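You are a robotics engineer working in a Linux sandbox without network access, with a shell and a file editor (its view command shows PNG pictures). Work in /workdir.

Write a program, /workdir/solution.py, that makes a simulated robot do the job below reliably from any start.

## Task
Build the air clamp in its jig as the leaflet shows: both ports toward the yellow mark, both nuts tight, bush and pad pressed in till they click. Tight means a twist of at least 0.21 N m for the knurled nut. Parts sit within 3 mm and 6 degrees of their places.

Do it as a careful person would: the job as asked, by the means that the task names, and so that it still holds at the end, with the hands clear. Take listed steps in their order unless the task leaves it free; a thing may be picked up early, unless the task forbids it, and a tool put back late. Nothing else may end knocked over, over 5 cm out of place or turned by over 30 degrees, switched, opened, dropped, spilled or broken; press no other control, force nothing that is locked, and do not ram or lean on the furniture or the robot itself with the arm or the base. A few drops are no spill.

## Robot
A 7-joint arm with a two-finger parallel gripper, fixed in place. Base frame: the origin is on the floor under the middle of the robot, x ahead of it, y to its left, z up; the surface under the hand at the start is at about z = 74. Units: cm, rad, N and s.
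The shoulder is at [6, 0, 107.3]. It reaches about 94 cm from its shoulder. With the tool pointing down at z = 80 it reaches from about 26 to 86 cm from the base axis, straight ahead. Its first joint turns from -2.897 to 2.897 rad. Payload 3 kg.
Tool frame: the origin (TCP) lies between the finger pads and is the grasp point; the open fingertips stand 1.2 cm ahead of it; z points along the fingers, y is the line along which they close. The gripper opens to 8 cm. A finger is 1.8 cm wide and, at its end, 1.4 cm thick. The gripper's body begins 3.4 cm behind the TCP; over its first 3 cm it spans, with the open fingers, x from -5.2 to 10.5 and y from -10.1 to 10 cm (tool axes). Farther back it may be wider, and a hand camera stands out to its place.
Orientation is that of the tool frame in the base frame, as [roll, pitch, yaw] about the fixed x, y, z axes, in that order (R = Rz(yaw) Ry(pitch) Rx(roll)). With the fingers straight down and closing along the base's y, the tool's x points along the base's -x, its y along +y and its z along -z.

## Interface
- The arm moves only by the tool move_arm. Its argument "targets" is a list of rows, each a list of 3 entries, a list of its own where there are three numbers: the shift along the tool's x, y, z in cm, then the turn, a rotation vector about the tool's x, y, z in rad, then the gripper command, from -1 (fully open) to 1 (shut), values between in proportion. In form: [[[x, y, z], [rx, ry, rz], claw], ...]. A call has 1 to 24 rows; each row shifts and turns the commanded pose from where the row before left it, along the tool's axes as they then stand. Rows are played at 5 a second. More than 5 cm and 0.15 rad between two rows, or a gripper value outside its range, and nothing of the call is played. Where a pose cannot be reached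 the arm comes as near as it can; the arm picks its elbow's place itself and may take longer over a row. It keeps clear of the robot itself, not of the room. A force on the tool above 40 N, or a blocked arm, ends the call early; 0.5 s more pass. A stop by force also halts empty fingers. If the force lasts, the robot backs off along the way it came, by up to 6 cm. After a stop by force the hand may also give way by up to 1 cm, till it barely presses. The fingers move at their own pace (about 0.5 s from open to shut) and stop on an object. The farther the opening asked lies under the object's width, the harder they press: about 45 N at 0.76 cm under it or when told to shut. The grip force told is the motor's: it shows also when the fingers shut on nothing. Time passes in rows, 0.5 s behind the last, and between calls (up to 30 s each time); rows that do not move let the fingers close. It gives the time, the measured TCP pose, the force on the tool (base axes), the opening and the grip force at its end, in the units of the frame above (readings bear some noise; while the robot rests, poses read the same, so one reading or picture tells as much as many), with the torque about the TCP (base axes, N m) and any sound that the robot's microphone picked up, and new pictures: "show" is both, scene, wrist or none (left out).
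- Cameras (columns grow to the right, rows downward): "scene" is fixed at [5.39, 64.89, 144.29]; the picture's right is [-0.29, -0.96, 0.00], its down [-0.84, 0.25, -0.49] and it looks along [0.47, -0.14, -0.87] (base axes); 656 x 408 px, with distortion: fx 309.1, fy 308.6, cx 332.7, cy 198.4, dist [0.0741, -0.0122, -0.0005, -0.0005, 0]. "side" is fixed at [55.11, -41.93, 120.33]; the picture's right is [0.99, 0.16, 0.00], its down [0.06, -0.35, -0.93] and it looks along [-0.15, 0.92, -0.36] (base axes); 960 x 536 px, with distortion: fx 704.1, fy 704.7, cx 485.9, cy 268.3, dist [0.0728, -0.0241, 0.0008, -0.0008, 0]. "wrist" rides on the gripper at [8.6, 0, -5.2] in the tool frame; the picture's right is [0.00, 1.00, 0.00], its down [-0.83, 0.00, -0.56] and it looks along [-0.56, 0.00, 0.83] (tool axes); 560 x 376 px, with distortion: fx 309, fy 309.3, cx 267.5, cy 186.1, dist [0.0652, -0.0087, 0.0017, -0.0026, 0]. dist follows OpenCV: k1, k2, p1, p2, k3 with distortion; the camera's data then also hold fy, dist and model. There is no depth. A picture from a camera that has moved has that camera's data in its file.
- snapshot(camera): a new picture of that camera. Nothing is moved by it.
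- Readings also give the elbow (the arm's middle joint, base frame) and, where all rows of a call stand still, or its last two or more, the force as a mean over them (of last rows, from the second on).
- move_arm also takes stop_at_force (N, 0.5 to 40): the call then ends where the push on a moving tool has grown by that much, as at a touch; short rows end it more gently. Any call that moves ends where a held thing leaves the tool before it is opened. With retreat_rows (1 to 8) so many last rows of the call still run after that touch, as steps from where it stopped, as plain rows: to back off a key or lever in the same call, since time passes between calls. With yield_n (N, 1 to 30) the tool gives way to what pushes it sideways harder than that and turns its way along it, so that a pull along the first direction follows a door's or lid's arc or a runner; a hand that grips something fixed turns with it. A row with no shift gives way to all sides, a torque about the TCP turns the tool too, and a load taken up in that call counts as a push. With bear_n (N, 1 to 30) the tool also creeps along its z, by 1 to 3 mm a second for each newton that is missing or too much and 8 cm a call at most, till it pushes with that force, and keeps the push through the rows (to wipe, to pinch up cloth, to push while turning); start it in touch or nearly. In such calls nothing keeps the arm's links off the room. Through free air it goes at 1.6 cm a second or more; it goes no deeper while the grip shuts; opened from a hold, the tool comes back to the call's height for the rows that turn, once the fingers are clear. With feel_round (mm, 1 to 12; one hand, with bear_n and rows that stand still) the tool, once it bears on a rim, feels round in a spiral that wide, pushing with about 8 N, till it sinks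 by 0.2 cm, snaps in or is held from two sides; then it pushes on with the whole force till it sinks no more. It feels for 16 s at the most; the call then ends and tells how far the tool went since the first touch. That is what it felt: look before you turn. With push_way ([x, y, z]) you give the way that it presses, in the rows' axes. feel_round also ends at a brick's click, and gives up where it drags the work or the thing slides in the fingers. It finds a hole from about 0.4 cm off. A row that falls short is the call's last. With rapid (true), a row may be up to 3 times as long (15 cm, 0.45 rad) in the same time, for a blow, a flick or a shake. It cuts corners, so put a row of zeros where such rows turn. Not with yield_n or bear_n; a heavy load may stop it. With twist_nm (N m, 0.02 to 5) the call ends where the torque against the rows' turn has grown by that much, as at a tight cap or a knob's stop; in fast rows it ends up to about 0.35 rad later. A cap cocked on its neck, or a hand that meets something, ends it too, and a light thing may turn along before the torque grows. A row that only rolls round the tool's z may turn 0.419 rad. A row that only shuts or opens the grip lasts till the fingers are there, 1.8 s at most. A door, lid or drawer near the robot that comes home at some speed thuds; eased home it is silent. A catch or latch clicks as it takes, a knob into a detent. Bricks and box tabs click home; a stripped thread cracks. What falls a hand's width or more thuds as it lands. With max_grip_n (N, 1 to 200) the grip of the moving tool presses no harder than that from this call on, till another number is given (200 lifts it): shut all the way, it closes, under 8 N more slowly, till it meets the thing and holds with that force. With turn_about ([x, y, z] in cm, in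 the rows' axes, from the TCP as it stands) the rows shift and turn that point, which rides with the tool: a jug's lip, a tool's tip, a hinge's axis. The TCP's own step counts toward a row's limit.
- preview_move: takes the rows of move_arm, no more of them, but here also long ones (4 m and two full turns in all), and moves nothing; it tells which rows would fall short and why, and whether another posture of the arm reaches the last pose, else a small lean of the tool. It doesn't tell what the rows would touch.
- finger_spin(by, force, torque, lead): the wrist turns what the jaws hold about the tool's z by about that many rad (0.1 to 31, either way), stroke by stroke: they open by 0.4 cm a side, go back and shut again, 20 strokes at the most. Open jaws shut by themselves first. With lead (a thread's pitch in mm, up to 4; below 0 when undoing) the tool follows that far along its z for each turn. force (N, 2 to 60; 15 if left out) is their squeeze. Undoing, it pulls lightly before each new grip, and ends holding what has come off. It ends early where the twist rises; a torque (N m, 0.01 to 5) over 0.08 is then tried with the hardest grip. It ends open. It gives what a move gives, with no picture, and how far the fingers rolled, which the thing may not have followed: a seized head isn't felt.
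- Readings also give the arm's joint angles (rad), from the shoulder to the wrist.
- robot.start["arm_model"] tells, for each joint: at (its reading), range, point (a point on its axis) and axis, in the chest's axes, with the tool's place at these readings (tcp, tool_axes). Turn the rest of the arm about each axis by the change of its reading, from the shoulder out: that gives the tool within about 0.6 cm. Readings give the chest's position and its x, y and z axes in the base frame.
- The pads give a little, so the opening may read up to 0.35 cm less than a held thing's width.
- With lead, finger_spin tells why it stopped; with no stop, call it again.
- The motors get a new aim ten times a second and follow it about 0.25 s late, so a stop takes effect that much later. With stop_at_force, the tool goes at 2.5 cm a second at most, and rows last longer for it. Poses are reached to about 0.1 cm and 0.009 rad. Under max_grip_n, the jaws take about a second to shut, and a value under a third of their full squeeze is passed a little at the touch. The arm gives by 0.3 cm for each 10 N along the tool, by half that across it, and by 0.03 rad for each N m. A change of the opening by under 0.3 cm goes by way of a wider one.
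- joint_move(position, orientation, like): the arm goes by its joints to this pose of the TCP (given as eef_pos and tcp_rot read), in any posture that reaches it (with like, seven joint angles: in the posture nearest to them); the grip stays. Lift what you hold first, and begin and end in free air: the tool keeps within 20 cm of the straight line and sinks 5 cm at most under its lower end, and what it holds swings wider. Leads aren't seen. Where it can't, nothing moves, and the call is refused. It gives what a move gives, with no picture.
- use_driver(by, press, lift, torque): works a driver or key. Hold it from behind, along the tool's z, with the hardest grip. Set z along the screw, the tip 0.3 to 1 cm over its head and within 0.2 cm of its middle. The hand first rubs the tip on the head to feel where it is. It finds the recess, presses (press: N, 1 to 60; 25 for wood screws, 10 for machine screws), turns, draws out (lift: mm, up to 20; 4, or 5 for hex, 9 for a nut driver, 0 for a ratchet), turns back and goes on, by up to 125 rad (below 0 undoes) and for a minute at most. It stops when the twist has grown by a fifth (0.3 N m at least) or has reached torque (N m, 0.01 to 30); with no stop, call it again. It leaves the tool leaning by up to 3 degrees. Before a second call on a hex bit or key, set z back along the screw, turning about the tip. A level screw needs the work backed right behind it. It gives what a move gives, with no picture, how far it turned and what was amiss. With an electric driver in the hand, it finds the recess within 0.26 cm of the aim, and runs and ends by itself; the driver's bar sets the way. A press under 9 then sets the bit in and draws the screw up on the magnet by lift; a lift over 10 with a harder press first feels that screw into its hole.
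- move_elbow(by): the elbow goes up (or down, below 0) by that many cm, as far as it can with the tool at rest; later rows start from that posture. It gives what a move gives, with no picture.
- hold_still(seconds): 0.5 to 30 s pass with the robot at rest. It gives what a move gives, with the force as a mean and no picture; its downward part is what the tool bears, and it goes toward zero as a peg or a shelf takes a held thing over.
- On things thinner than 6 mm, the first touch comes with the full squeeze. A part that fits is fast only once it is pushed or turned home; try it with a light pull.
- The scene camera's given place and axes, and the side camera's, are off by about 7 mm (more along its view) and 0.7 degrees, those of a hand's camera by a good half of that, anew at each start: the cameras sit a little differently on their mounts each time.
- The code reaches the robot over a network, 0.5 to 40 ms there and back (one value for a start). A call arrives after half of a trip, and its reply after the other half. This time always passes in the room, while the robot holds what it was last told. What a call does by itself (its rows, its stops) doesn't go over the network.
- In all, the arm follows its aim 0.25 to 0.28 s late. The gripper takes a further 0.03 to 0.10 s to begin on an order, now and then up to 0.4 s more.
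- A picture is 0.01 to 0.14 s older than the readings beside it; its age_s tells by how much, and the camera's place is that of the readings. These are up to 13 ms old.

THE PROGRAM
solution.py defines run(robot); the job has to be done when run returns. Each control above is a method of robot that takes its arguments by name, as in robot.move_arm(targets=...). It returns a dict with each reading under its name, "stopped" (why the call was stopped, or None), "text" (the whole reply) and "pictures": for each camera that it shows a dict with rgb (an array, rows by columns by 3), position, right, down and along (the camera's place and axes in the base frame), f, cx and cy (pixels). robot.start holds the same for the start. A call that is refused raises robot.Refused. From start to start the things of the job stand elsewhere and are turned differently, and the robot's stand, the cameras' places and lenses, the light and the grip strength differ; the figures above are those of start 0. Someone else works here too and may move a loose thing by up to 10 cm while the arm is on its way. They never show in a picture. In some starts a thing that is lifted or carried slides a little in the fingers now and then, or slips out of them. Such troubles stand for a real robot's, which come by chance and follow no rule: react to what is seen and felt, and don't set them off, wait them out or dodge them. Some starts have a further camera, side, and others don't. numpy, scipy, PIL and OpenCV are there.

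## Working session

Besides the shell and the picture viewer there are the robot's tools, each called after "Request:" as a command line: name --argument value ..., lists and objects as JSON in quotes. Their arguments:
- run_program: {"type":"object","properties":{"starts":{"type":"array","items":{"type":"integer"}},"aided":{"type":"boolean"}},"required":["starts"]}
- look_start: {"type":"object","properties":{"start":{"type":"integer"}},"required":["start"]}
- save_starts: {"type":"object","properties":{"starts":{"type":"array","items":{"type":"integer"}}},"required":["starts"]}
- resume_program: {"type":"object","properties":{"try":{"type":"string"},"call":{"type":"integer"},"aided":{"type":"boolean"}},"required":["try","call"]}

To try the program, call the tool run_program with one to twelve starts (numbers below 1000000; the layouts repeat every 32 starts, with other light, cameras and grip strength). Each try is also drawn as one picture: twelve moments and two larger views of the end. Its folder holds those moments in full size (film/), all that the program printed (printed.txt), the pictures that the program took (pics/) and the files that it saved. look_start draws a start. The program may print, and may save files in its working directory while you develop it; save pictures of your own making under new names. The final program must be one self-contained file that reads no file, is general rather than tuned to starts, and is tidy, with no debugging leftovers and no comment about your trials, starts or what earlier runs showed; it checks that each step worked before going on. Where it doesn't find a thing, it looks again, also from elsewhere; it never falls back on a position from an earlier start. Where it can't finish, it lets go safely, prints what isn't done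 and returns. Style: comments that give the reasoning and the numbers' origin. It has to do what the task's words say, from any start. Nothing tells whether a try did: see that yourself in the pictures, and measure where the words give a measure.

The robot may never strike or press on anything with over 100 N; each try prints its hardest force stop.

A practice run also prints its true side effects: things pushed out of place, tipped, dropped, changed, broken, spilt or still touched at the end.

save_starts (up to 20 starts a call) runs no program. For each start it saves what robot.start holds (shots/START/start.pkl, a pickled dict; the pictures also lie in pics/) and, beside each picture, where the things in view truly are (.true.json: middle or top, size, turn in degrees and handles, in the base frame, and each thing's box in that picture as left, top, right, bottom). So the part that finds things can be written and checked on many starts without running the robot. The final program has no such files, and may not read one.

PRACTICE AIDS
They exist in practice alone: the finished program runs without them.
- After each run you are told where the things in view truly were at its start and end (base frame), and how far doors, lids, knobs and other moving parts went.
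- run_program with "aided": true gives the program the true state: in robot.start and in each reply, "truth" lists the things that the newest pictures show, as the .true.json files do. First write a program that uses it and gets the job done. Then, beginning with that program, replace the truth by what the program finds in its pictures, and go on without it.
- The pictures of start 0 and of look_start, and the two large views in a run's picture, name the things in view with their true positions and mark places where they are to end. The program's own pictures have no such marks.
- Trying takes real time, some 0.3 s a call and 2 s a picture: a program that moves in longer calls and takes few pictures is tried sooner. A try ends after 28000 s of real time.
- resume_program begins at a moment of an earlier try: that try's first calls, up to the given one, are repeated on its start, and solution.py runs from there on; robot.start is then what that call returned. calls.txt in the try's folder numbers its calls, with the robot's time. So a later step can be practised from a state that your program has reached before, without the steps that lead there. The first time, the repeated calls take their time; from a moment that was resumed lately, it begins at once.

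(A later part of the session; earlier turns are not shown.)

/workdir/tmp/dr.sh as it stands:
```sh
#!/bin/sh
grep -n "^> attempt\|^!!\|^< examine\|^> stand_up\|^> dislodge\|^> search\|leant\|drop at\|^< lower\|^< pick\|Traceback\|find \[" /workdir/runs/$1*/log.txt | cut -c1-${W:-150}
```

```bash
cd /workdir; cat src/b_vision.py
```

```text
# -------------------------------------------------------------------------------------- vision

FAINT_EDGE = 0.035        # contrast per pixel (bench = 1) that stands clear of grain and soft shadows
CLEAR_EDGE = 0.12         # from this contrast on an edge counts in full


class Mount:
    """Where the wrist camera sits on the tool; shared by all views, so calibrating updates them."""

    def __init__(self, reading):
        picture = reading["pictures"]["wrist"]
        axes = np.c_[picture["right"], picture["down"], picture["along"]]
        camera = Pose(picture["position"], Rotation.from_matrix(axes).as_matrix())
        self.pose = tool_pose(reading).inverse() @ camera


def tool_pose(reading):
    return Pose(reading["eef_pos"], Rotation.from_euler("xyz", reading["tcp_rot"]).as_matrix())


class View:
    """One wrist picture with the tool's pose at that moment."""

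    def __init__(self, reading, mount, held=None):
        picture = reading["pictures"]["wrist"]
        self.mount, self.tool = mount, tool_pose(reading)
        self.carried = [Part(held.kind, held.world(self.tool))] if held else []
        self.fingers = Shape(blank_boxes=finger_boxes(reading["opening"]))
        self.focal = np.array([picture["f"], picture["fy"]])
        self.centre = np.array([picture["cx"], picture["cy"]])
        self.distortion = picture["dist"]
        image = cv2.GaussianBlur(picture["rgb"].astype(np.float32), (0, 0), 0.6)
        # Most of the brighter pixels show the grey bench: they set white balance and exposure.
        sample = image[::4, ::4].reshape(-1, 3)
        level = sample.sum(1)
        bench = np.median(sample[level >= np.percentile(level, 55)], axis=0)
        self.image = image / bench.astype(np.float32)
        self.size = np.array(image.shape[1::-1])
        # The colour structure tensor: squared contrast per pixel across any direction.
        gx, gy = (cv2.Sobel(self.image, -1, *order) / 8 for order in ((1, 0), (0, 1)))
        self.tensor = np.dstack([(gx * gx).sum(2), (gx * gy).sum(2), (gy * gy).sum(2)])

    @property
    def camera(self):
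        return self.tool @ self.mount.pose

    def project(self, points):
        """Pixels of base-frame points; what lies behind or far beside the camera goes off-picture."""
        q = self.camera.local(points)
        depth = np.maximum(q[..., 2], 1e-3)
        x, y = np.clip(q[..., 0] / depth, -1.6, 1.6), np.clip(q[..., 1] / depth, -1.6, 1.6)
        k1, k2, p1, p2, _ = self.distortion
        r2 = x * x + y * y
        radial = 1 + k1 * r2 + k2 * r2 * r2
        bent = np.stack([x * radial + 2 * p1 * x * y + p2 * (r2 + 2 * x * x),
                         y * radial + 2 * p2 * x * y + p1 * (r2 + 2 * y * y)], -1)
        return bent * self.focal + self.centre

    def onto(self, pixels, z):
        """Where the rays through these pixels meet the level plane at height z."""
        camera = self.camera
        ideal = cv2.undistortPoints(((pixels - self.centre) / self.focal)[:, None], np.eye(3),
                                    np.array(self.distortion))[:, 0]
        rays = np.c_[ideal, np.ones(len(ideal))] @ camera.R.T
        return camera.p + rays * ((z - camera.p[2]) / np.minimum(rays[:, 2], -0.05))[:, None]

    @cached_property
    def edge_pixels(self):
        """The picture's edges: pixels, directions along them and weights."""
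        xx, xy, yy = np.moveaxis(self.tensor, -1, 0)
        angle = 0.5 * np.arctan2(2 * xy, xx - yy)
        contrast = np.sqrt((xx + yy + np.hypot(xx - yy, 2 * xy)) / 2)
        dx, dy = ((1000 * contrast * f(angle)).astype(np.int16) for f in (np.cos, np.sin))
        v, u = np.nonzero(cv2.Canny(dx, dy, 1000 * FAINT_EDGE, 1500 * FAINT_EDGE, L2gradient=True))
        along = np.c_[-np.sin(angle[v, u]), np.cos(angle[v, u])]
        return np.c_[u, v].astype(float), along, np.minimum(contrast[v, u] / CLEAR_EDGE, 1.0)

    def edges_on(self, z):
        """The edges as if they lay at height z: places, unit normals and weighted lengths."""
        pixels, along, weight = self.edge_pixels
        places = self.onto(pixels, z)[:, :2]
        steps = self.onto(pixels + along, z)[:, :2] - places
        length = np.linalg.norm(steps, axis=1)
        near = length < 0.35                         # farther off, a pixel is too coarse to tell
        return places[near], (steps[:, ::-1] * (-1, 1) / length[:, None])[near], (weight * length)[near]

    def patches(self, colour, z, gap):
        """Middle, length, width and direction of each patch of a colour, laid at height z."""
        kernel = cv2.getStructuringElement(cv2.MORPH_ELLIPSE, (gap, gap))
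        mask = cv2.morphologyEx(colours(self.image)[colour].astype(np.uint8), cv2.MORPH_CLOSE, kernel)
        for contour in cv2.findContours(mask, cv2.RETR_EXTERNAL, cv2.CHAIN_APPROX_NONE)[0]:
            if len(contour) > 12:
                outline = self.onto(contour[:, 0].astype(float), z)[:, :2].astype(np.float32)
                middle, (a, b), angle = cv2.minAreaRect(outline)
                yield np.array(middle), max(a, b), min(a, b), np.radians(angle) + (a < b) * np.pi / 2

    def best_shift(self, pixels, normals, reach):
        """The shift, of up to `reach` pixels, that puts most of an outline on edges."""
        steps = np.arange(-reach, reach + 1)
        shifts = np.stack(np.meshgrid(steps, steps), -1).reshape(-1, 2)
        at = np.clip(np.rint(pixels).astype(int) + shifts[:, None], 0, self.size - 1)
        nx, ny = normals.T
        across = (self.tensor[at[..., 1], at[..., 0]] * np.c_[nx * nx, 2 * nx * ny, ny * ny]).sum(2)
        merit = np.tanh(np.sqrt(np.abs(across)) / CLEAR_EDGE).mean(1)
        return shifts[np.argmax(merit - 0.04 * (shifts ** 2).sum(1) / reach ** 2)]

    def inside(self, pixels, margin=4):
        return ((pixels > margin) & (pixels < self.size - 1 - margin)).all(-1)

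    def screens(self, part, others):
        """What may hide the part: the others, and whatever else the hand held at the time."""
        return [other for other in others if other is not part and not other.held] + self.carried * (not part.held)

    def clear(self, points, others=()):
        """Which points are in the picture and hidden neither by the fingers nor by other parts."""
        eye = self.camera.p
        shown = self.inside(self.project(points))
        if not shown.any():
            return shown
        shown &= ~self.fingers.hides(self.tool.local(points), self.tool.local(eye))
        rays = points - eye
        rays /= np.linalg.norm(rays, axis=1)[:, None]
        for other in others:
            pose = other.world(self.tool)
            middle = pose.apply(other.shape.middle) - eye
            if (middle @ middle - (rays @ middle) ** 2).min() < (other.shape.reach + 0.3) ** 2:
                shown &= ~other.shape.hides(pose.local(points), pose.local(eye))
        return shown

    def sample(self, pixels, mode=cv2.INTER_LINEAR):
        grid = np.asarray(pixels, np.float32).reshape(len(pixels), -1, 2)
        values = cv2.remap(self.image, grid[..., 0], grid[..., 1], mode, borderMode=cv2.BORDER_REPLICATE)
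        return values.reshape(*np.shape(pixels)[:-1], 3)

    def edge_offsets(self, pixels, normals, radius):
        """Distance along each normal to the likeliest edge within `radius` pixels, and its contrast."""
        step = 0.5
        t = np.arange(-radius - 1.0, radius + 1.01, step)
        line = pixels[:, None] + t[None, :, None] * normals[:, None]
        profile = self.sample(line, cv2.INTER_CUBIC)
        slope, t = np.linalg.norm(profile[:, 2:] - profile[:, :-2], axis=2), t[1:-1]
        peak = (slope[:, 1:-1] >= slope[:, :-2]) & (slope[:, 1:-1] > slope[:, 2:])
        merit = np.sqrt(slope[:, 1:-1]) * peak * np.exp(-0.8 * (t[1:-1] / radius) ** 2)
        rows, k = np.arange(len(pixels)), merit.argmax(1) + 1
        a, b, c = slope[rows, k - 1], slope[rows, k], slope[rows, k + 1]
        offset = t[k] + step * np.clip(0.5 * (a - c) / (a - 2 * b + c - 1e-9), -1, 1)
        return offset, b * peak[rows, k - 1]


ON_BENCH = (1.0, 1.0, 0, 0, 0, 0.2)          # how free a fit is in x, y, z and the turns about them
PROPPED = (0.5, 0.5, 0.5, 0.3, 0.3, 0.3)


class Match:
    """A part's visible edge points in one view, and how far the picture's edges lie from them."""

    def __init__(self, part, view, others, radius, search=0):
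        pose, camera = part.world(view.tool), view.camera
        points, tangents = part.shape.edges(pose.local(camera.p))
        points, tangents = pose.apply(points), tangents @ pose.R.T
        shown = view.clear(points, view.screens(part, others))
        self.share = shown.mean() if len(shown) else 0.0
        self.count = int(shown.sum())
        self.points = points[shown]
        if not self.count:
            return
        self.pixels = view.project(self.points)
        along = view.project(self.points + 0.01 * tangents[shown]) - self.pixels
        normals = along[:, ::-1] * (-1, 1) / (np.linalg.norm(along, axis=1)[:, None] + 1e-12)
        shift = view.best_shift(self.pixels, normals, search) if search else np.zeros(2)
        self.offset, contrast = view.edge_offsets(self.pixels + shift, normals, radius)
        self.offset += normals @ shift
        self.found = contrast > FAINT_EDGE
        self.weight = self.found * np.minimum(contrast / CLEAR_EDGE, 1.0)
        # Pixels moved along the normal for each cm that a point moves in the base frame.
        q = camera.local(self.points)
        flat = normals * view.focal / q[:, 2:]
        self.gradient = np.c_[flat, -(flat * q[:, :2]).sum(1) / q[:, 2]] @ camera.R.T

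    def jacobian(self, frame, origin):
        """Pixels per unit of a twist about `origin`, given in the axes `frame`."""
        return np.c_[self.gradient @ frame, np.cross(self.points - origin, self.gradient) @ frame]


def fit(parts, views, others=(), freedom=ON_BENCH, search=6, radii=(3, 3, 2, 1.5, 1.5), mount_freedom=None):
    """Moves the parts until their outlines lie on the pictures' edges (robust Gauss-Newton).

    `freedom` is the spread expected about the first guess; 0 holds that coordinate. In the first
    round each outline is sought as a whole within `search` pixels, so that it cannot settle on a
    neighbouring edge. With `mount_freedom` the camera's mount is fitted along with the parts.
    """
    spread = np.concatenate([freedom] * len(parts) + [mount_freedom or (0,) * 6]).astype(float)
    free, moved = np.flatnonzero(spread), np.zeros(len(spread))
    for radius in radii:
        blocks, offsets, weights = [], [], []
        for k, part in enumerate(parts):
            for view in views:
                match = Match(part, view, others, radius, search)
                if match.count < 6:
                    continue
                block = np.zeros((match.count, len(spread)))
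                # A held part moves along its own axes and turns about the TCP; any other in the base's axes.
                frame = (part.world(view.tool).R, view.tool.p) if part.held else (np.eye(3), part.pose.p)
                block[:, 6 * k:6 * k + 6] = match.jacobian(*frame)
                block[:, -6:] = -match.jacobian(view.tool.R, view.camera.p)
                blocks.append(block[:, free])
                offsets.append(match.offset)
                weights.append(match.weight)
        if not blocks:
            return
        J, offset, weight = np.vstack(blocks), np.concatenate(offsets), np.concatenate(weights)
        # Neighbouring edge points share their errors, so each counts as if it were 1.5 px unsure.
        prior, step = (1.5 / spread[free]) ** 2, np.zeros(len(free))
        for scale in (radius + 2 * search, radius + search / 2, radius / 2, radius / 3, radius / 3):
            w = weight / (1 + ((offset - J @ step) / scale) ** 2) ** 2
            step = np.linalg.solve(J.T @ (J * w[:, None]) + np.diag(prior),
                                   J.T @ (w * offset) - prior * moved[free])
        twists = np.zeros(len(spread))
        twists[free] = step
        moved, search = moved + twists, 0
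        for k, part in enumerate(parts):
            twist = twists[6 * k:6 * k + 6]
            if part.held:
                part.pose = Pose().nudged((twist.reshape(2, 3) @ part.pose.R.T).ravel()) @ part.pose
            else:
                part.pose = part.pose.nudged(twist)
        views[0].mount.pose = views[0].mount.pose.nudged(twists[-6:])


def tally(part, views, others=()):
    """Outline points that the pictures bear out, those looked for, and the share of it that is in view."""
    hits = count = seen = 0
    for view in views:
        # One pixel may be off, or at close range the 0.7 mm that the outlines are good to.
        slack = np.clip(0.07 * view.focal[0] / np.linalg.norm(part.world(view.tool).p - view.camera.p), 1.0, 2.0)
        match = Match(part, view, others, slack + 1.0)
        if match.count:
            hits += (match.found & (np.abs(match.offset) < slack)).sum()
            count += match.count
            seen = max(seen, match.share)
    return hits, count, seen


def support(part, views, others=()):
    """Share of the part's visible outline that the pictures bear out, and how much of it is in view."""
    hits, count, seen = tally(part, views, others)
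    return hits / max(count, 1), seen


class Plan:
    """A square grid on the bench."""

    def __init__(self, middle, half, cell):
        self.cell, self.corner, self.size = cell, np.array(middle[:2], float) - half, int(2 * half / cell)
        self.xy = self.corner + cell * np.stack(np.meshgrid(*[np.arange(self.size)] * 2), -1)

    def cells(self, points):
        """Rows and columns of the points; those outside go to the border."""
        index = np.clip(np.rint((points[..., :2] - self.corner) / self.cell), 0, self.size - 1).astype(int)
        return index[..., 1], index[..., 0]

    def at(self, z, stride=1):
        xy = self.xy[::stride, ::stride]
        return np.dstack([xy, np.full(xy.shape[:2], z)])

    def peaks(self, votes, views, z, blur):
        """The places with the most votes for each view that shows them, best first: (votes, x, y)."""
        cover = 0.7 + sum(view.inside(view.project(self.at(z, 8)), 0).astype(np.float32) for view in views)
        votes[[0, -1]] = votes[:, [0, -1]] = 0
        score = cv2.GaussianBlur(votes, (0, 0), blur / self.cell) / cv2.resize(cover, votes.shape)
        rows, columns = np.nonzero((score > 0) & (score == cv2.dilate(score, np.ones((9, 9), np.uint8))))
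        return sorted(zip(score[rows, columns], *self.xy[rows, columns].T), reverse=True)


def colours(image):
    """Masks of the job's colours in a white-balanced picture, by ratios that shading leaves alone."""
    r, g, b = np.moveaxis(image + 0.02, -1, 0)
    return {
        "blue": (b > 1.45 * r) & (b > 1.08 * g),
        "red": (r > 2.1 * g) & (g < 1.45 * b),
        "orange": (r > 1.45 * g) & (g > 1.45 * b),
        "yellow": (r < 1.45 * g) & (r > 0.95 * g) & (g > 1.28 * b),
        "black": np.maximum(np.maximum(r, g), b) < 0.36,
    }


def find_jig(view, bench_z):
    """The jig, if this view shows it: a yellow strip of the mark's size with the fences beside it."""
    best, best_score = None, 0.5
    for middle, length, width, angle in view.patches("yellow", bench_z + PLATE, 5):
        if not (4.5 < length < 7.5 and 0.9 < width < 2.6):
            continue
        for yaw in (angle + side + off for side in (0, np.pi) for off in (-0.07, 0, 0.07)):
            jig = Part("jig", standing(*(middle + polar(yaw + np.pi / 2, 4.96)[:2]), bench_z, yaw))
            fit([jig], [view], freedom=(1, 1, 0.7, 0, 0, 0.2), radii=(4, 4, 3, 2, 1.5))
            score, seen = support(jig, [view])
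            if score > best_score and seen > 0.6:
                best, best_score = jig, score
    return best


def rim_candidates(kind, views, plan, bench_z, count):
    """Places where the views agree on circles like this part's level rims (a Hough vote)."""
    _, _, bore, radius, _, top, chamfer = SHAPES[kind].tubes[0 if kind == "piston" else -1]
    rims = [radius - chamfer / 2] + [bore + chamfer / 2] * bool(bore)
    votes = np.zeros((plan.size, plan.size), np.float32)
    for view in views:
        places, normals, lengths = view.edges_on(bench_z + top)
        for r in rims:
            for side in (-1, 1):
                np.add.at(votes, plan.cells(places + side * r * normals), lengths / r)
    return [Part(kind, standing(x, y, bench_z)) for _, x, y in plan.peaks(votes, views, bench_z + top, 0.16)[:count]]


def patch_candidates(kind, views, bench_z):
    """Patches of the colour and about the size of a block or of the washers' holder."""
    x0, x1, y0, y1, _, top = SHAPES[kind].boxes[0]
    tried = []
    for view in views:
        for gap in (3, 11):                          # the wider one bridges a tie rod in front
            for middle, length, width, angle in view.patches(TINT[kind], bench_z + top, gap):
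                sized = -0.9 < length - (x1 - x0) < 2.5 and -0.9 < width - (y1 - y0) < 2.5
                if sized and all(apart(middle, other) > 0.5 for other in tried):
                    tried.append(middle)
                    yield Part(kind, standing(*middle, bench_z, angle))


TINT = {"rear block": "blue", "front block": "blue", "holder": "black", "ring": "orange", "pad": "red",
        "washer": "black", "nut": "yellow", "bush": "yellow", "spacer": None, "barrel": None, "piston": None}


def top_colours(part, views, others=()):
    """White-balanced colours of the part's top face, from all views that show it."""
    if len(part.shape.boxes):
        x0, x1, y0, y1, _, z = part.shape.boxes[0]
        spots = np.array([(x * x1, y * y1, z) for x in (-0.85, -0.55, 0.55, 0.85) for y in (-0.75, 0.75)])
    else:
        _, _, bore, radius, _, z, _ = part.shape.tubes[0 if part.kind == "piston" else -1]
        spots = np.array([polar(a, (max(bore, 0.5) + radius) / 2) + UP * z for a in np.arange(12) * np.pi / 6])
    found = [np.zeros((0, 3))]
    for view in views:
        points = part.world(view.tool).apply(spots)
        shown = view.clear(points, view.screens(part, others))
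        if shown.any():
            found.append(view.sample(view.project(points[shown])))
    return np.vstack(found)


def tinted(part, views, others=()):
    """Whether the part has its kind's colour; glare may whiten metal in some of the views."""
    spots = top_colours(part, views, others)
    if not len(spots):
        return False
    shares = {name: mask.mean() for name, mask in colours(spots).items()}
    if TINT[part.kind]:
        return shares[TINT[part.kind]] > 0.3
    return sum(shares.values()) < 0.25


def find_port(block, views, others):
    """Turns the block's pose round if the port's blue collar shows more at its +y than at its -y."""
    middle = block.shape.boxes[0, 5] / 2 + 0.1
    collar = np.array([[(0.55 * np.cos(a), y, middle + 0.55 * np.sin(a)) for y in np.linspace(3.85, 4.3, 5)]
                       for a in np.linspace(0.6, np.pi - 0.6, 7)])
    evidence = 0.0
    for side in (-1, 1):
        levels = []
        for view in views:
            pose, eye = block.world(view.tool), view.camera.p
            points = pose.apply(collar * (1, side, 1))
            # Where the block lies before or behind the spot, its own blue would be taken for a collar.
            beyond = pose.local(points[:, 0] + 0.2 * (points[:, 0] - eye))
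            body = Shape(blank_boxes=block.shape.boxes[:1] + (-0.2, 0.2) * 3)
            shown = view.clear(points[:, 2], view.screens(block, others))
            shown &= ~body.hides(beyond, pose.local(eye))
            if shown.sum() > 2:
                r, _, b = np.moveaxis(view.sample(view.project(points[shown])), -1, 0)
                levels.append(((b - r) / (b + r + 0.1)).max(1).mean())
        evidence -= side * (np.median(levels) - 0.06 if levels else 0.0)
    if evidence < 0:
        block.pose = block.pose @ standing(0, 0, 0, np.pi)


def find_parts(kinds, views, plan, bench_z, known, least=0.55):
    """One part for each entry of `kinds`, as far as the views show them; best borne out first."""
    scored = []
    for kind in set(kinds):
        if len(SHAPES[kind].boxes):
            candidates = patch_candidates(kind, views, bench_z)
        else:
            candidates = rim_candidates(kind, views, plan, bench_z, 8)
        for part in candidates:
            near = [view for view in views if view.inside(view.project(part.pose.p), -20)]
            if any(overlap(part, other) for other in known) or not tinted(part, near, known):
                continue
            fit([part], near, known, search=8 if len(part.shape.boxes) else 0)
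            score, seen = support(part, near, known)
            if score > least and seen > 0.6 and tinted(part, near, known):
                scored.append((score, part))
    found, wanted = [], list(kinds)
    for _, part in sorted(scored, key=lambda entry: -entry[0]):
        if part.kind in wanted and not any(overlap(part, other) for other in [*known, *found]):
            wanted.remove(part.kind)
            found.append(part)
            if part.kind.endswith("block"):
                find_port(part, views, [*known, *found])
    return found


def overlap(a, b):
    """Whether either part's middle lies within the other's footprint."""
    def within(part, point):
        return (np.abs(part.pose.local(point) - part.shape.middle) < (part.shape.high - part.shape.low) / 2)[:2].all()
    return not (a.held or b.held) and (within(a, b.pose.p) or within(b, a.pose.p))


def stray_places(kind, views, plan, floors, known):
    """Places on the level floors where edges gather that no known part explains, the likeliest first."""
    shape, found = SHAPES[kind], []
    if TINT[kind] not in (None, "black"):            # a bright colour stands out in front of anything else
        known = [other for other in known if TINT.get(other.kind) == TINT[kind]]
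    for floor, allowed in floors:
        z = floor + min(shape.high[0], shape.high[2])            # about the height of its outline, however it lies
        votes = np.zeros((plan.size, plan.size), np.float32)
        for view in views:
            pixels, _, weights = view.edge_pixels
            if TINT[kind]:
                tint = cv2.dilate(colours(view.image)[TINT[kind]].astype(np.uint8), np.ones((5, 5), np.uint8))
                weights = weights * tint[pixels[:, 1].astype(int), pixels[:, 0].astype(int)]
            points = view.onto(pixels, z)
            stray = view.clear(view.onto(pixels, floor + 0.15), known) & allowed(points)
            lengths = weights * np.linalg.norm(points - view.camera.p, axis=1)
            np.add.at(votes, plan.cells(points[stray]), lengths[stray])
        found += [(*peak, floor) for peak in plan.peaks(votes, views, z, 0.5 * shape.reach)[:9]]
    return [np.array(peak[1:]) for peak in sorted(found, reverse=True)]


def resting(kind, place, tilt, azimuth):
    return Part(kind, SHAPES[kind].laid(place, turn_z(azimuth) @ rotation([0.0, tilt, 0.0])))


def tilted_guesses(kind, places, tilts):
    """The part at each place and tilt; turned in steps that move its ends by about 8 mm."""
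    count = int(8 * SHAPES[kind].reach)
    return [resting(kind, place, tilt, 2 * np.pi * k / count)
            for place in places for tilt in tilts for k in range(1 if tilt in (0, OVER) else count)]


def best_guess(guesses, views, known, freedom):
    """Fits the guesses; returns the best and the share of its outline that the close views bear out.

    Points borne out count for it and the others against it: by their share alone, a guess that
    leaves out a bore which is plain to see would do as well as the right one.
    """
    def merit(part):
        hits, count, seen = tally(part, views, known)
        return 2 * hits - count if seen > 0.55 else -np.inf

    for part in guesses:
        fit([part], views, known, (2, 2, 0, 0, 0, 0.3), search=int(6 + 3 * part.shape.reach), radii=(4, 3))
    guesses = sorted(guesses, key=merit)[-8:]
    for part in guesses * 2:
        fit([part], views, known, freedom, search=3)
    best = max((part for part in guesses if merit(part) > 0 and tinted(part, views, known)), key=merit, default=None)
    return best, support(best, views, known)[0] if best else 0.0


def recognise_block(guess, views, known):
    """The block near a guess, if it lies about the right way up on whatever it has landed on."""
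    tilts = [(0, 0, 0), (0.35, 0, 0), (-0.35, 0, 0), (0, 0.2, 0), (0, -0.2, 0)]
    guesses = [Part(guess.kind, patch.pose @ Pose(R=rotation(tilt))) for rise in (0.5, 1.7)
               for patch in patch_candidates(guess.kind, views, guess.pose.p[2] + rise)
               for tilt in tilts if apart(patch.pose.p, guess.pose.p) < 6.0]
    block, score = best_guess(guesses, views, known, PROPPED)
    if score < 0.6:
        return None
    find_port(block, views, known)
    return block


def recognise(guess, places, views, known):
    """The round part near a guess or at one of the places: at rest on its floor, or else propped on something."""
    kind = guess.kind
    part, score = best_guess([guess] + tilted_guesses(kind, places, RESTS[kind]), views, known, ON_BENCH)
    if score < 0.8:
        tilts = np.arange(0.5, max(RESTS[kind]), 0.55)
        guesses = tilted_guesses(kind, places, tilts) + ([Part(kind, part.pose)] if part else [])
        propped, better = best_guess(guesses, views, known, PROPPED)
        if better > max(score + 0.1, 0.65):          # with more freedom it has to fit plainly better
            return propped
    return part if score > 0.55 else None
```

```bash
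cd /workdir; for s in 79 85 83; do echo "=== $s"; tmp/dr.sh 034_start$s; cat runs/034_start$s/printed.txt | tail -15; done
```

```text
=== 79
19:      find ['front block', 'nut'] -> [('nut', '(5.61 -15.49 74.00 | yaw 44.9 tilt 0.0 0.0)'), ('front block', '(17.16 2.13 74.00 | yaw -76.2 tilt 0
20:> attempt room round the jig @14
21:> attempt rear block @14
35:< pick held (-16.81 6.34 77.14 | yaw 122.6 tilt 0.4 -0.3) 
53:< lower held (0.01 0.12 75.58 | yaw -0.1 tilt 0.1 -0.1) True
67:< lower held (-0.01 -0.08 75.04 | yaw -0.2 tilt 0.1 0.4) True
73:> attempt first ring @38
91:< pick held (-4.02 -11.54 77.02 | yaw 43.9 tilt -0.0 0.0) 
108:< lower held (0.04 -0.06 77.61 | yaw 41.0 tilt 0.1 -0.1) True
114:> attempt barrel @55
132:< pick held (-29.30 -9.70 76.90 | yaw 45.6 tilt -0.2 0.3) 
140:   drop at barrel (-0.13 -0.11 79.09 | yaw 50.1 tilt -0.1 -0.1) op 0.00
142:!! line_up the barrel touched something above its place
148:> attempt piston @70
162:< pick held (-28.88 -1.54 77.02 | yaw 44.6 tilt 0.1 0.1) 
183:< lower held (0.15 -0.14 78.39 | yaw 10.1 tilt -0.0 -0.0) True
189:> attempt spacer @89
204:< pick held (-14.88 -13.34 76.92 | yaw 45.8 tilt 0.0 -0.0) 
222:< lower held (0.09 -0.06 86.10 | yaw 30.2 tilt -0.1 0.3) False
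232:> attempt second ring @109
247:< pick held (-33.37 11.03 76.96 | yaw 44.8 tilt 0.5 -0.1) 
249:   drop at ring (-33.42 10.85 86.75 | yaw 45.0 tilt 0.3 -0.4) op 0.02
251:!! line_up stopped on the way: the held thing left the tool (test)
255:> search 
260:      find [] -> []
261:      find ['ring'] -> [('ring', '(-32.88 11.55 74.00 | yaw 44.8 tilt 0.0 0.0)')]
274:< examine None v52
288:      find [] -> []
289:      find ['ring'] -> [('ring', '(-32.91 11.55 74.00 | yaw 45.2 tilt 0.0 0.0)')]
300:      find [] -> []
301:      find ['ring'] -> [('ring', '(-32.96 11.54 74.00 | yaw 44.9 tilt 0.0 0.0)')]
313:      find [] -> []
314:      find ['ring'] -> [('ring', '(-32.87 11.54 74.00 | yaw 44.6 tilt 0.0 0.0)')]
325:      find [] -> []
326:      find ['ring'] -> [('ring', '(-32.89 11.55 74.00 | yaw 44.4 tilt 0.0 0.0)')]
337:< examine None v79
339:!! search not found: ring
340:!! recover not found: ring
341:!! attempt not found: ring
second ring: stopped on the way: the held thing left the tool (test).
Stopped: not found: ring. Not done: second ring, front block, bush, first washer, second washer, first nut, second nut, tightening, pad.
=== 85
18:> attempt room round the jig @14
35:< pick held (6.44 6.24 77.04 | yaw 45.3 tilt -0.0 -2.4) 
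44:< lower held (-9.26 -16.76 74.02 | yaw 97.8 tilt -0.1 -0.2) True
63:< pick held (11.15 12.26 78.92 | yaw -175.6 tilt -0.0 0.1) 
73:< lower held (25.88 -16.32 74.28 | yaw 35.6 tilt 0.0 -0.2) False
91:< pick held (6.70 11.77 78.70 | yaw -175.8 tilt -0.0 0.1) 
100:< lower held (-0.63 -17.97 74.13 | yaw 169.0 tilt 0.5 0.0) False
104:> attempt rear block @54
119:< pick held (-20.36 -10.40 76.91 | yaw 23.2 tilt 0.2 -0.2) 
136:< lower held (0.02 -0.07 75.04 | yaw -0.0 tilt 0.1 -0.1) True
142:> attempt first ring @72
158:< pick held (-20.62 -21.04 76.96 | yaw 44.8 tilt -0.3 0.2) 
168:   drop at ring (0.06 -0.00 79.84 | yaw 179.7 tilt 0.1 0.1) op 0.01
170:!! line_up the ring touched something above its place
176:> attempt barrel @87
193:< pick held (10.25 -12.33 77.06 | yaw 50.6 tilt -0.1 0.1) 
210:< lower held (0.06 -0.06 77.15 | yaw 70.5 tilt 0.2 0.1) True
216:> attempt piston @104
231:< pick held (-17.34 2.93 76.94 | yaw 48.5 tilt 0.0 0.0) 
247:< lower held (0.16 -0.05 78.43 | yaw 30.4 tilt -0.0 -0.1) True
253:> attempt spacer @119
263:!! pick the spacer is not where it was
267:> search 
272:      find [] -> []
273:      find ['spacer'] -> [('spacer', '(3.17 -19.66 74.01 | yaw 45.0 tilt 0.0 0.0)')]
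286:< examine ('spacer', '(3.15 -19.67 74.01 | yaw 44.8 tilt 0.0 0.0)', 'tilt 0.00 az 0.00') v55
301:< pick held (3.05 -19.55 76.95 | yaw 44.9 tilt 0.0 -0.0) 
317:< lower held (0.01 -0.03 86.11 | yaw 50.1 tilt -0.2 -0.1) False
327:> attempt second ring @156
343:< pick held (-34.06 -15.51 76.99 | yaw 44.2 tilt 0.0 -0.0) 
359:< lower held (0.10 -0.16 86.99 | yaw 9.7 tilt -0.1 0.0) False
370:> attempt front block @176
385:< pick held (25.35 0.45 76.97 | yaw -152.2 tilt -0.0 -0.0) 
401:< lower held (-0.19 -0.02 87.66 | yaw 0.2 tilt 0.2 -0.1) True
420:< lower held (0.03 -0.03 84.44 | yaw -0.2 tilt 0.3 -0.0) False
427:> attempt bush @201
443:< pick held (-1.66 -10.62 76.90 | yaw 44.6 tilt -0.1 0.0) 
457:   drop at bush (-0.09 -0.12 89.49 | yaw 69.9 tilt -0.0 0.0) op 0.01
459:< lower held (-0.09 -0.12 89.49 | yaw 69.9 tilt -0.0 0.0) True
472:> attempt first washer @222
486:< pick held (25.75 -16.33 77.02 | yaw 56.0 tilt -0.0 0.1) 
489:   drop at washer (-4.34 -0.11 92.94 | yaw 90.2 tilt -0.2 -0.1) op 0.02
491:!! line_up stopped on the way: the held thing left the tool (test)
504:!! confirm stopped on the way: out of reach
508:> search 
516:      find [] -> []
532:< pick held (-0.65 -17.86 77.03 | yaw 79.2 tilt -0.1 0.1) 
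548:< lower held (-4.46 -0.09 87.43 | yaw 80.6 tilt -0.2 -0.1) False
574:< examine None v101
575:!! confirm the washer is not in its place
579:> search 
585:      find [] -> []
603:      find ['washer'] -> []
615:< examine None v110
627:< examine None v113
639:< examine None v116
651:      find [] -> []
669:      find ['washer'] -> []
687:< examine ('washer', '(9.71 -1.43 74.95 | yaw -179.6 tilt -49.2 0.1)', 'tilt 1.03 az 2.35') v129
689:> stand_up washer 
690:> dislodge washer 
700:> search 
705:      find [] -> []
723:      find ['washer'] -> []
735:< examine None v138
747:< examine None v141
759:< examine None v144
771:      find [] -> []
789:      find ['washer'] -> []
807:< examine ('washer', '(9.68 -1.47 74.90 | yaw 167.3 tilt -49.2 -0.2)', 'tilt 1.03 az 2.36') v157
809:> stand_up washer 
810:> dislodge washer 
820:> search 
825:      find [] -> []
843:      find ['washer'] -> []
855:< examine None v166
867:< examine None v169
879:< examine None v172
891:      find [] -> []
909:      find ['washer'] -> []
927:< examine ('washer', '(9.61 -1.08 74.74 | yaw 170.5 tilt -49.6 -0.7)', 'tilt 1.05 az 2.37') v185
929:> stand_up washer 
930:> dislodge washer 
940:> search 
945:      find [] -> []
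963:      find ['washer'] -> []
975:< examine None v194
987:< examine None v197
999:< examine None v200
1011:      find [] -> []
1029:      find ['washer'] -> []
1047:< examine ('washer', '(9.72 -1.95 74.90 | yaw -179.8 tilt -49.1 -0.5)', 'tilt 1.03 az 2.37') v213
1049:> stand_up washer 
1050:> dislodge washer 
1060:> search 
1065:      find [] -> []
1083:      find ['washer'] -> []
1095:< examine None v222
1107:< examine None v225
1119:< examine None v228
1131:      find [] -> []
1149:      find ['washer'] -> []
1167:< examine ('washer', '(9.56 -1.48 74.71 | yaw 169.6 tilt -49.9 -0.5)', 'tilt 1.06 az 2.37') v241
1169:> stand_up washer 
1170:> dislodge washer 
1180:> search 
1185:      find [] -> []
1203:      find ['washer'] -> []
1215:< examine None v250
1227:< examine None v253
1239:< examine None v256
1251:      find [] -> []
1269:      find ['washer'] -> []
1287:< examine ('washer', '(9.68 -1.43 74.90 | yaw 171.0 tilt -49.3 -0.5)', 'tilt 1.04 az 2.36') v269
1289:> stand_up washer 
1290:> dislodge washer 
1300:> search 
1305:      find [] -> []
1323:      find ['washer'] -> []
1335:< examine None v278
1347:< examine None v281
1359:< examine None v284
1371:      find [] -> []
1389:      find ['washer'] -> []
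1407:< examine None v297
1425:< examine None v300
1437:< examine ('washer', '(-4.01 4.51 75.55 | yaw 77.7 tilt 4.8 50.7)', 'tilt 1.10 az 0.69') v303
1439:!! recover a fallen part does not stay upright
1440:!! attempt a fallen part does not stay upright
spacer: the spacer is not where it was.
first washer: stopped on the way: out of reach.
first washer: the washer is not in its place.
Stopped: a fallen part does not stay upright. Not done: first washer, second washer, first nut, second nut, tightening, pad.
=== 83
19:> attempt room round the jig @15
20:> attempt rear block @15
38:< pick held (-21.87 -0.87 76.87 | yaw -169.9 tilt 0.2 -0.1) 
52:< lower held (0.01 0.01 75.04 | yaw 0.1 tilt 0.1 0.3) True
58:> attempt first ring @32
74:< pick held (-29.94 -13.20 76.82 | yaw 45.7 tilt -0.0 0.0) 
80:   drop at ring (0.04 0.16 81.00 | yaw 50.2 tilt -0.2 -0.0) op 0.01
82:!! line_up stopped on the way: the held thing left the tool (test)
110:< examine ('ring', '(0.29 0.38 77.99 | yaw 35.1 tilt 9.1 14.3)', 'tilt 0.30 az 0.22') v28
111:!! confirm the ring is not in its place
115:> search 
123:      find [] -> []
125:> stand_up ring 
126:> dislodge ring 
139:> search 
147:      find [] -> []
148:      find ['ring'] -> []
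159:< examine ('ring', '(2.37 -0.79 77.39 | yaw -27.8 tilt 14.0 -5.8)', 'tilt 0.27 az -1.18') v37
161:> stand_up ring 
162:> dislodge ring 
174:> search 
182:      find [] -> []
183:      find ['ring'] -> []
196:< examine ('ring', '(3.38 -1.63 76.98 | yaw 45.4 tilt 0.0 0.0)', 'tilt 0.00 az 0.00') v43
198:> stand_up ring 
199:> dislodge ring 
209:> search 
217:      find [] -> []
218:      find ['ring'] -> []
229:< examine ('ring', '(3.72 -3.49 76.05 | yaw -84.8 tilt -0.2 -39.3)', 'tilt 0.76 az -2.36') v49
231:> stand_up ring 
246:< pick held (9.05 -15.51 76.94 | yaw 44.2 tilt 1.0 -2.0) 
250:   drop at pad (19.01 -13.73 76.06 | yaw 34.5 tilt -0.0 -0.2) op 0.00
252:!! set_down stopped on the way: the held thing left the tool (test)
253:!! restage stopped on the way: the held thing left the tool (test)
254:!! make_room stopped on the way: the held thing left the tool (test)
255:!! stand_up stopped on the way: the held thing left the tool (test)
256:!! recover stopped on the way: the held thing left the tool (test)
260:> search 
265:      find [] -> []
266:      find ['pad'] -> [('pad', '(18.88 -13.28 73.99 | yaw 44.9 tilt 0.0 0.0)')]
279:< examine ('pad', '(18.94 -13.20 73.84 | yaw 150.1 tilt -0.5 -1.4)', 'tilt 0.03 az -2.69') v58
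281:> stand_up ring 
296:< pick held (3.72 -3.58 78.89 | yaw -83.7 tilt 0.6 -39.3) 
305:< lower held (-18.26 -0.96 74.40 | yaw -90.7 tilt -13.0 -1.8) True
321:< examine ('ring', '(-18.32 -0.99 73.99 | yaw 44.9 tilt 0.0 0.0)', 'tilt 0.00 az 0.00') v65
335:< pick held (-12.26 16.72 76.86 | yaw 46.1 tilt -0.0 0.0) 
364:< lower held (0.13 0.06 78.02 | yaw 70.4 tilt -0.3 -0.1) True
382:< lower held (0.04 -0.05 77.59 | yaw 70.4 tilt -0.3 0.2) True
388:> attempt barrel @226
407:< pick held (-27.81 16.79 76.94 | yaw 45.2 tilt 0.1 -0.0) 
418:< lower held (-28.44 -3.46 73.98 | yaw 69.0 tilt 0.0 0.0) True
434:< pick held (-28.46 -3.47 77.11 | yaw 110.1 tilt -0.3 -0.2) 
451:< lower held (0.14 -0.07 77.06 | yaw 90.4 tilt 0.4 -0.1) True
457:> attempt piston @258
473:< pick held (-16.05 -18.60 76.98 | yaw 44.3 tilt -0.0 -0.1) 
493:< lower held (0.11 -0.21 78.40 | yaw 20.2 tilt -0.0 0.1) False
500:> attempt spacer @279
516:< pick held (14.86 11.65 77.24 | yaw 45.5 tilt 0.1 -0.1) 
537:< lower held (-0.04 -0.01 86.31 | yaw 50.1 tilt -0.1 -0.1) False
548:> attempt second ring @304
563:< pick held (-18.41 -1.08 76.90 | yaw 45.4 tilt 0.2 -0.1) 
579:< lower held (0.13 -0.05 86.76 | yaw 20.5 tilt 0.3 -0.4) False
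589:> attempt front block @322
605:< pick held (29.43 6.54 77.00 | yaw -118.4 tilt 0.0 0.1) 
622:< lower held (0.16 0.05 84.40 | yaw -0.0 tilt -0.2 -0.0) True
628:> attempt bush @339
644:< pick held (-22.65 -11.13 77.12 | yaw 44.7 tilt -0.1 0.2) 
664:< lower held (0.05 -0.03 85.60 | yaw 20.5 tilt 0.0 -0.5) True
671:> attempt first washer @359
686:< pick held (-5.24 14.24 78.82 | yaw 145.4 tilt 1.9 4.6) 
705:< lower held (-4.36 0.00 87.43 | yaw 150.0 tilt 0.1 -0.2) False
711:> attempt second washer @377
727:< pick held (-1.30 11.74 78.86 | yaw 145.5 tilt -0.0 0.0) 
731:   drop at washer (4.51 -0.04 91.28 | yaw 10.4 tilt 0.1 0.0) op 0.00
733:!! line_up stopped on the way: the held thing left the tool (test)
758:< examine None v130
759:!! confirm the washer is not in its place
763:> search 
769:      find [] -> []
781:      find ['washer'] -> [('washer', '(23.90 -0.26 73.99 | yaw 45.4 tilt 0.0 0.0)')]
793:< examine ('washer', '(23.97 -0.25 73.99 | yaw 44.9 tilt 0.0 0.0)', 'tilt 0.00 az 0.00') v139
811:< pick held (24.03 -0.15 76.91 | yaw 45.1 tilt -0.0 0.0) 
828:< lower held (4.45 0.00 87.38 | yaw 70.2 tilt 0.0 0.2) False
834:> attempt first nut @450
847:< pick held (33.16 -8.16 76.91 | yaw 44.2 tilt -0.0 0.0) 
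863:< lower held (-4.33 -0.07 88.14 | yaw 176.0 tilt -0.2 0.3) True
944:> attempt second nut @531
957:< pick held (14.39 -2.89 77.10 | yaw 47.2 tilt 0.0 -0.0) 
960:   drop at nut (6.94 -0.71 93.26 | yaw 129.1 tilt -0.2 0.2) op 0.02
962:!! line_up stopped on the way: the held thing left the tool (test)
966:> search 
972:      find [] -> []
973:      find ['nut'] -> []
986:< examine ('nut', '(0.05 -5.83 75.47 | yaw 125.7 tilt -33.4 46.5)', 'tilt 1.57 az 1.41') v169
988:> stand_up nut 
989:> dislodge nut 
997:!! dislodge stopped on the way: stopped in row 7: the force on the tool passed its limit at 41 N (the readings are from after the stop); the comma
998:!! stand_up stopped on the way: stopped in row 7: the force on the tool passed its limit at 41 N (the readings are from after the stop); the comma
999:!! recover stopped on the way: stopped in row 7: the force on the tool passed its limit at 41 N (the readings are from after the stop); the comman
1003:> search 
1011:      find [] -> []
1013:> stand_up nut 
1015:!! make_room there is no room for the hand at the nut
1016:!! stand_up there is no room for the hand at the nut
1017:!! recover there is no room for the hand at the nut
1018:!! attempt there is no room for the hand at the nut
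first ring: the ring is not in its place.
first ring: stopped on the way: the held thing left the tool (test).
second washer: the washer is not in its place.
second nut: stopped on the way: the held thing left the tool (test).
second nut: stopped on the way: stopped in row 7: the force on the tool passed its limit at 41 N (the readings are from after the stop); the commanded pose is now the measured one.
Stopped: there is no room for the hand at the nut. Not done: second nut, tightening, pad.
```

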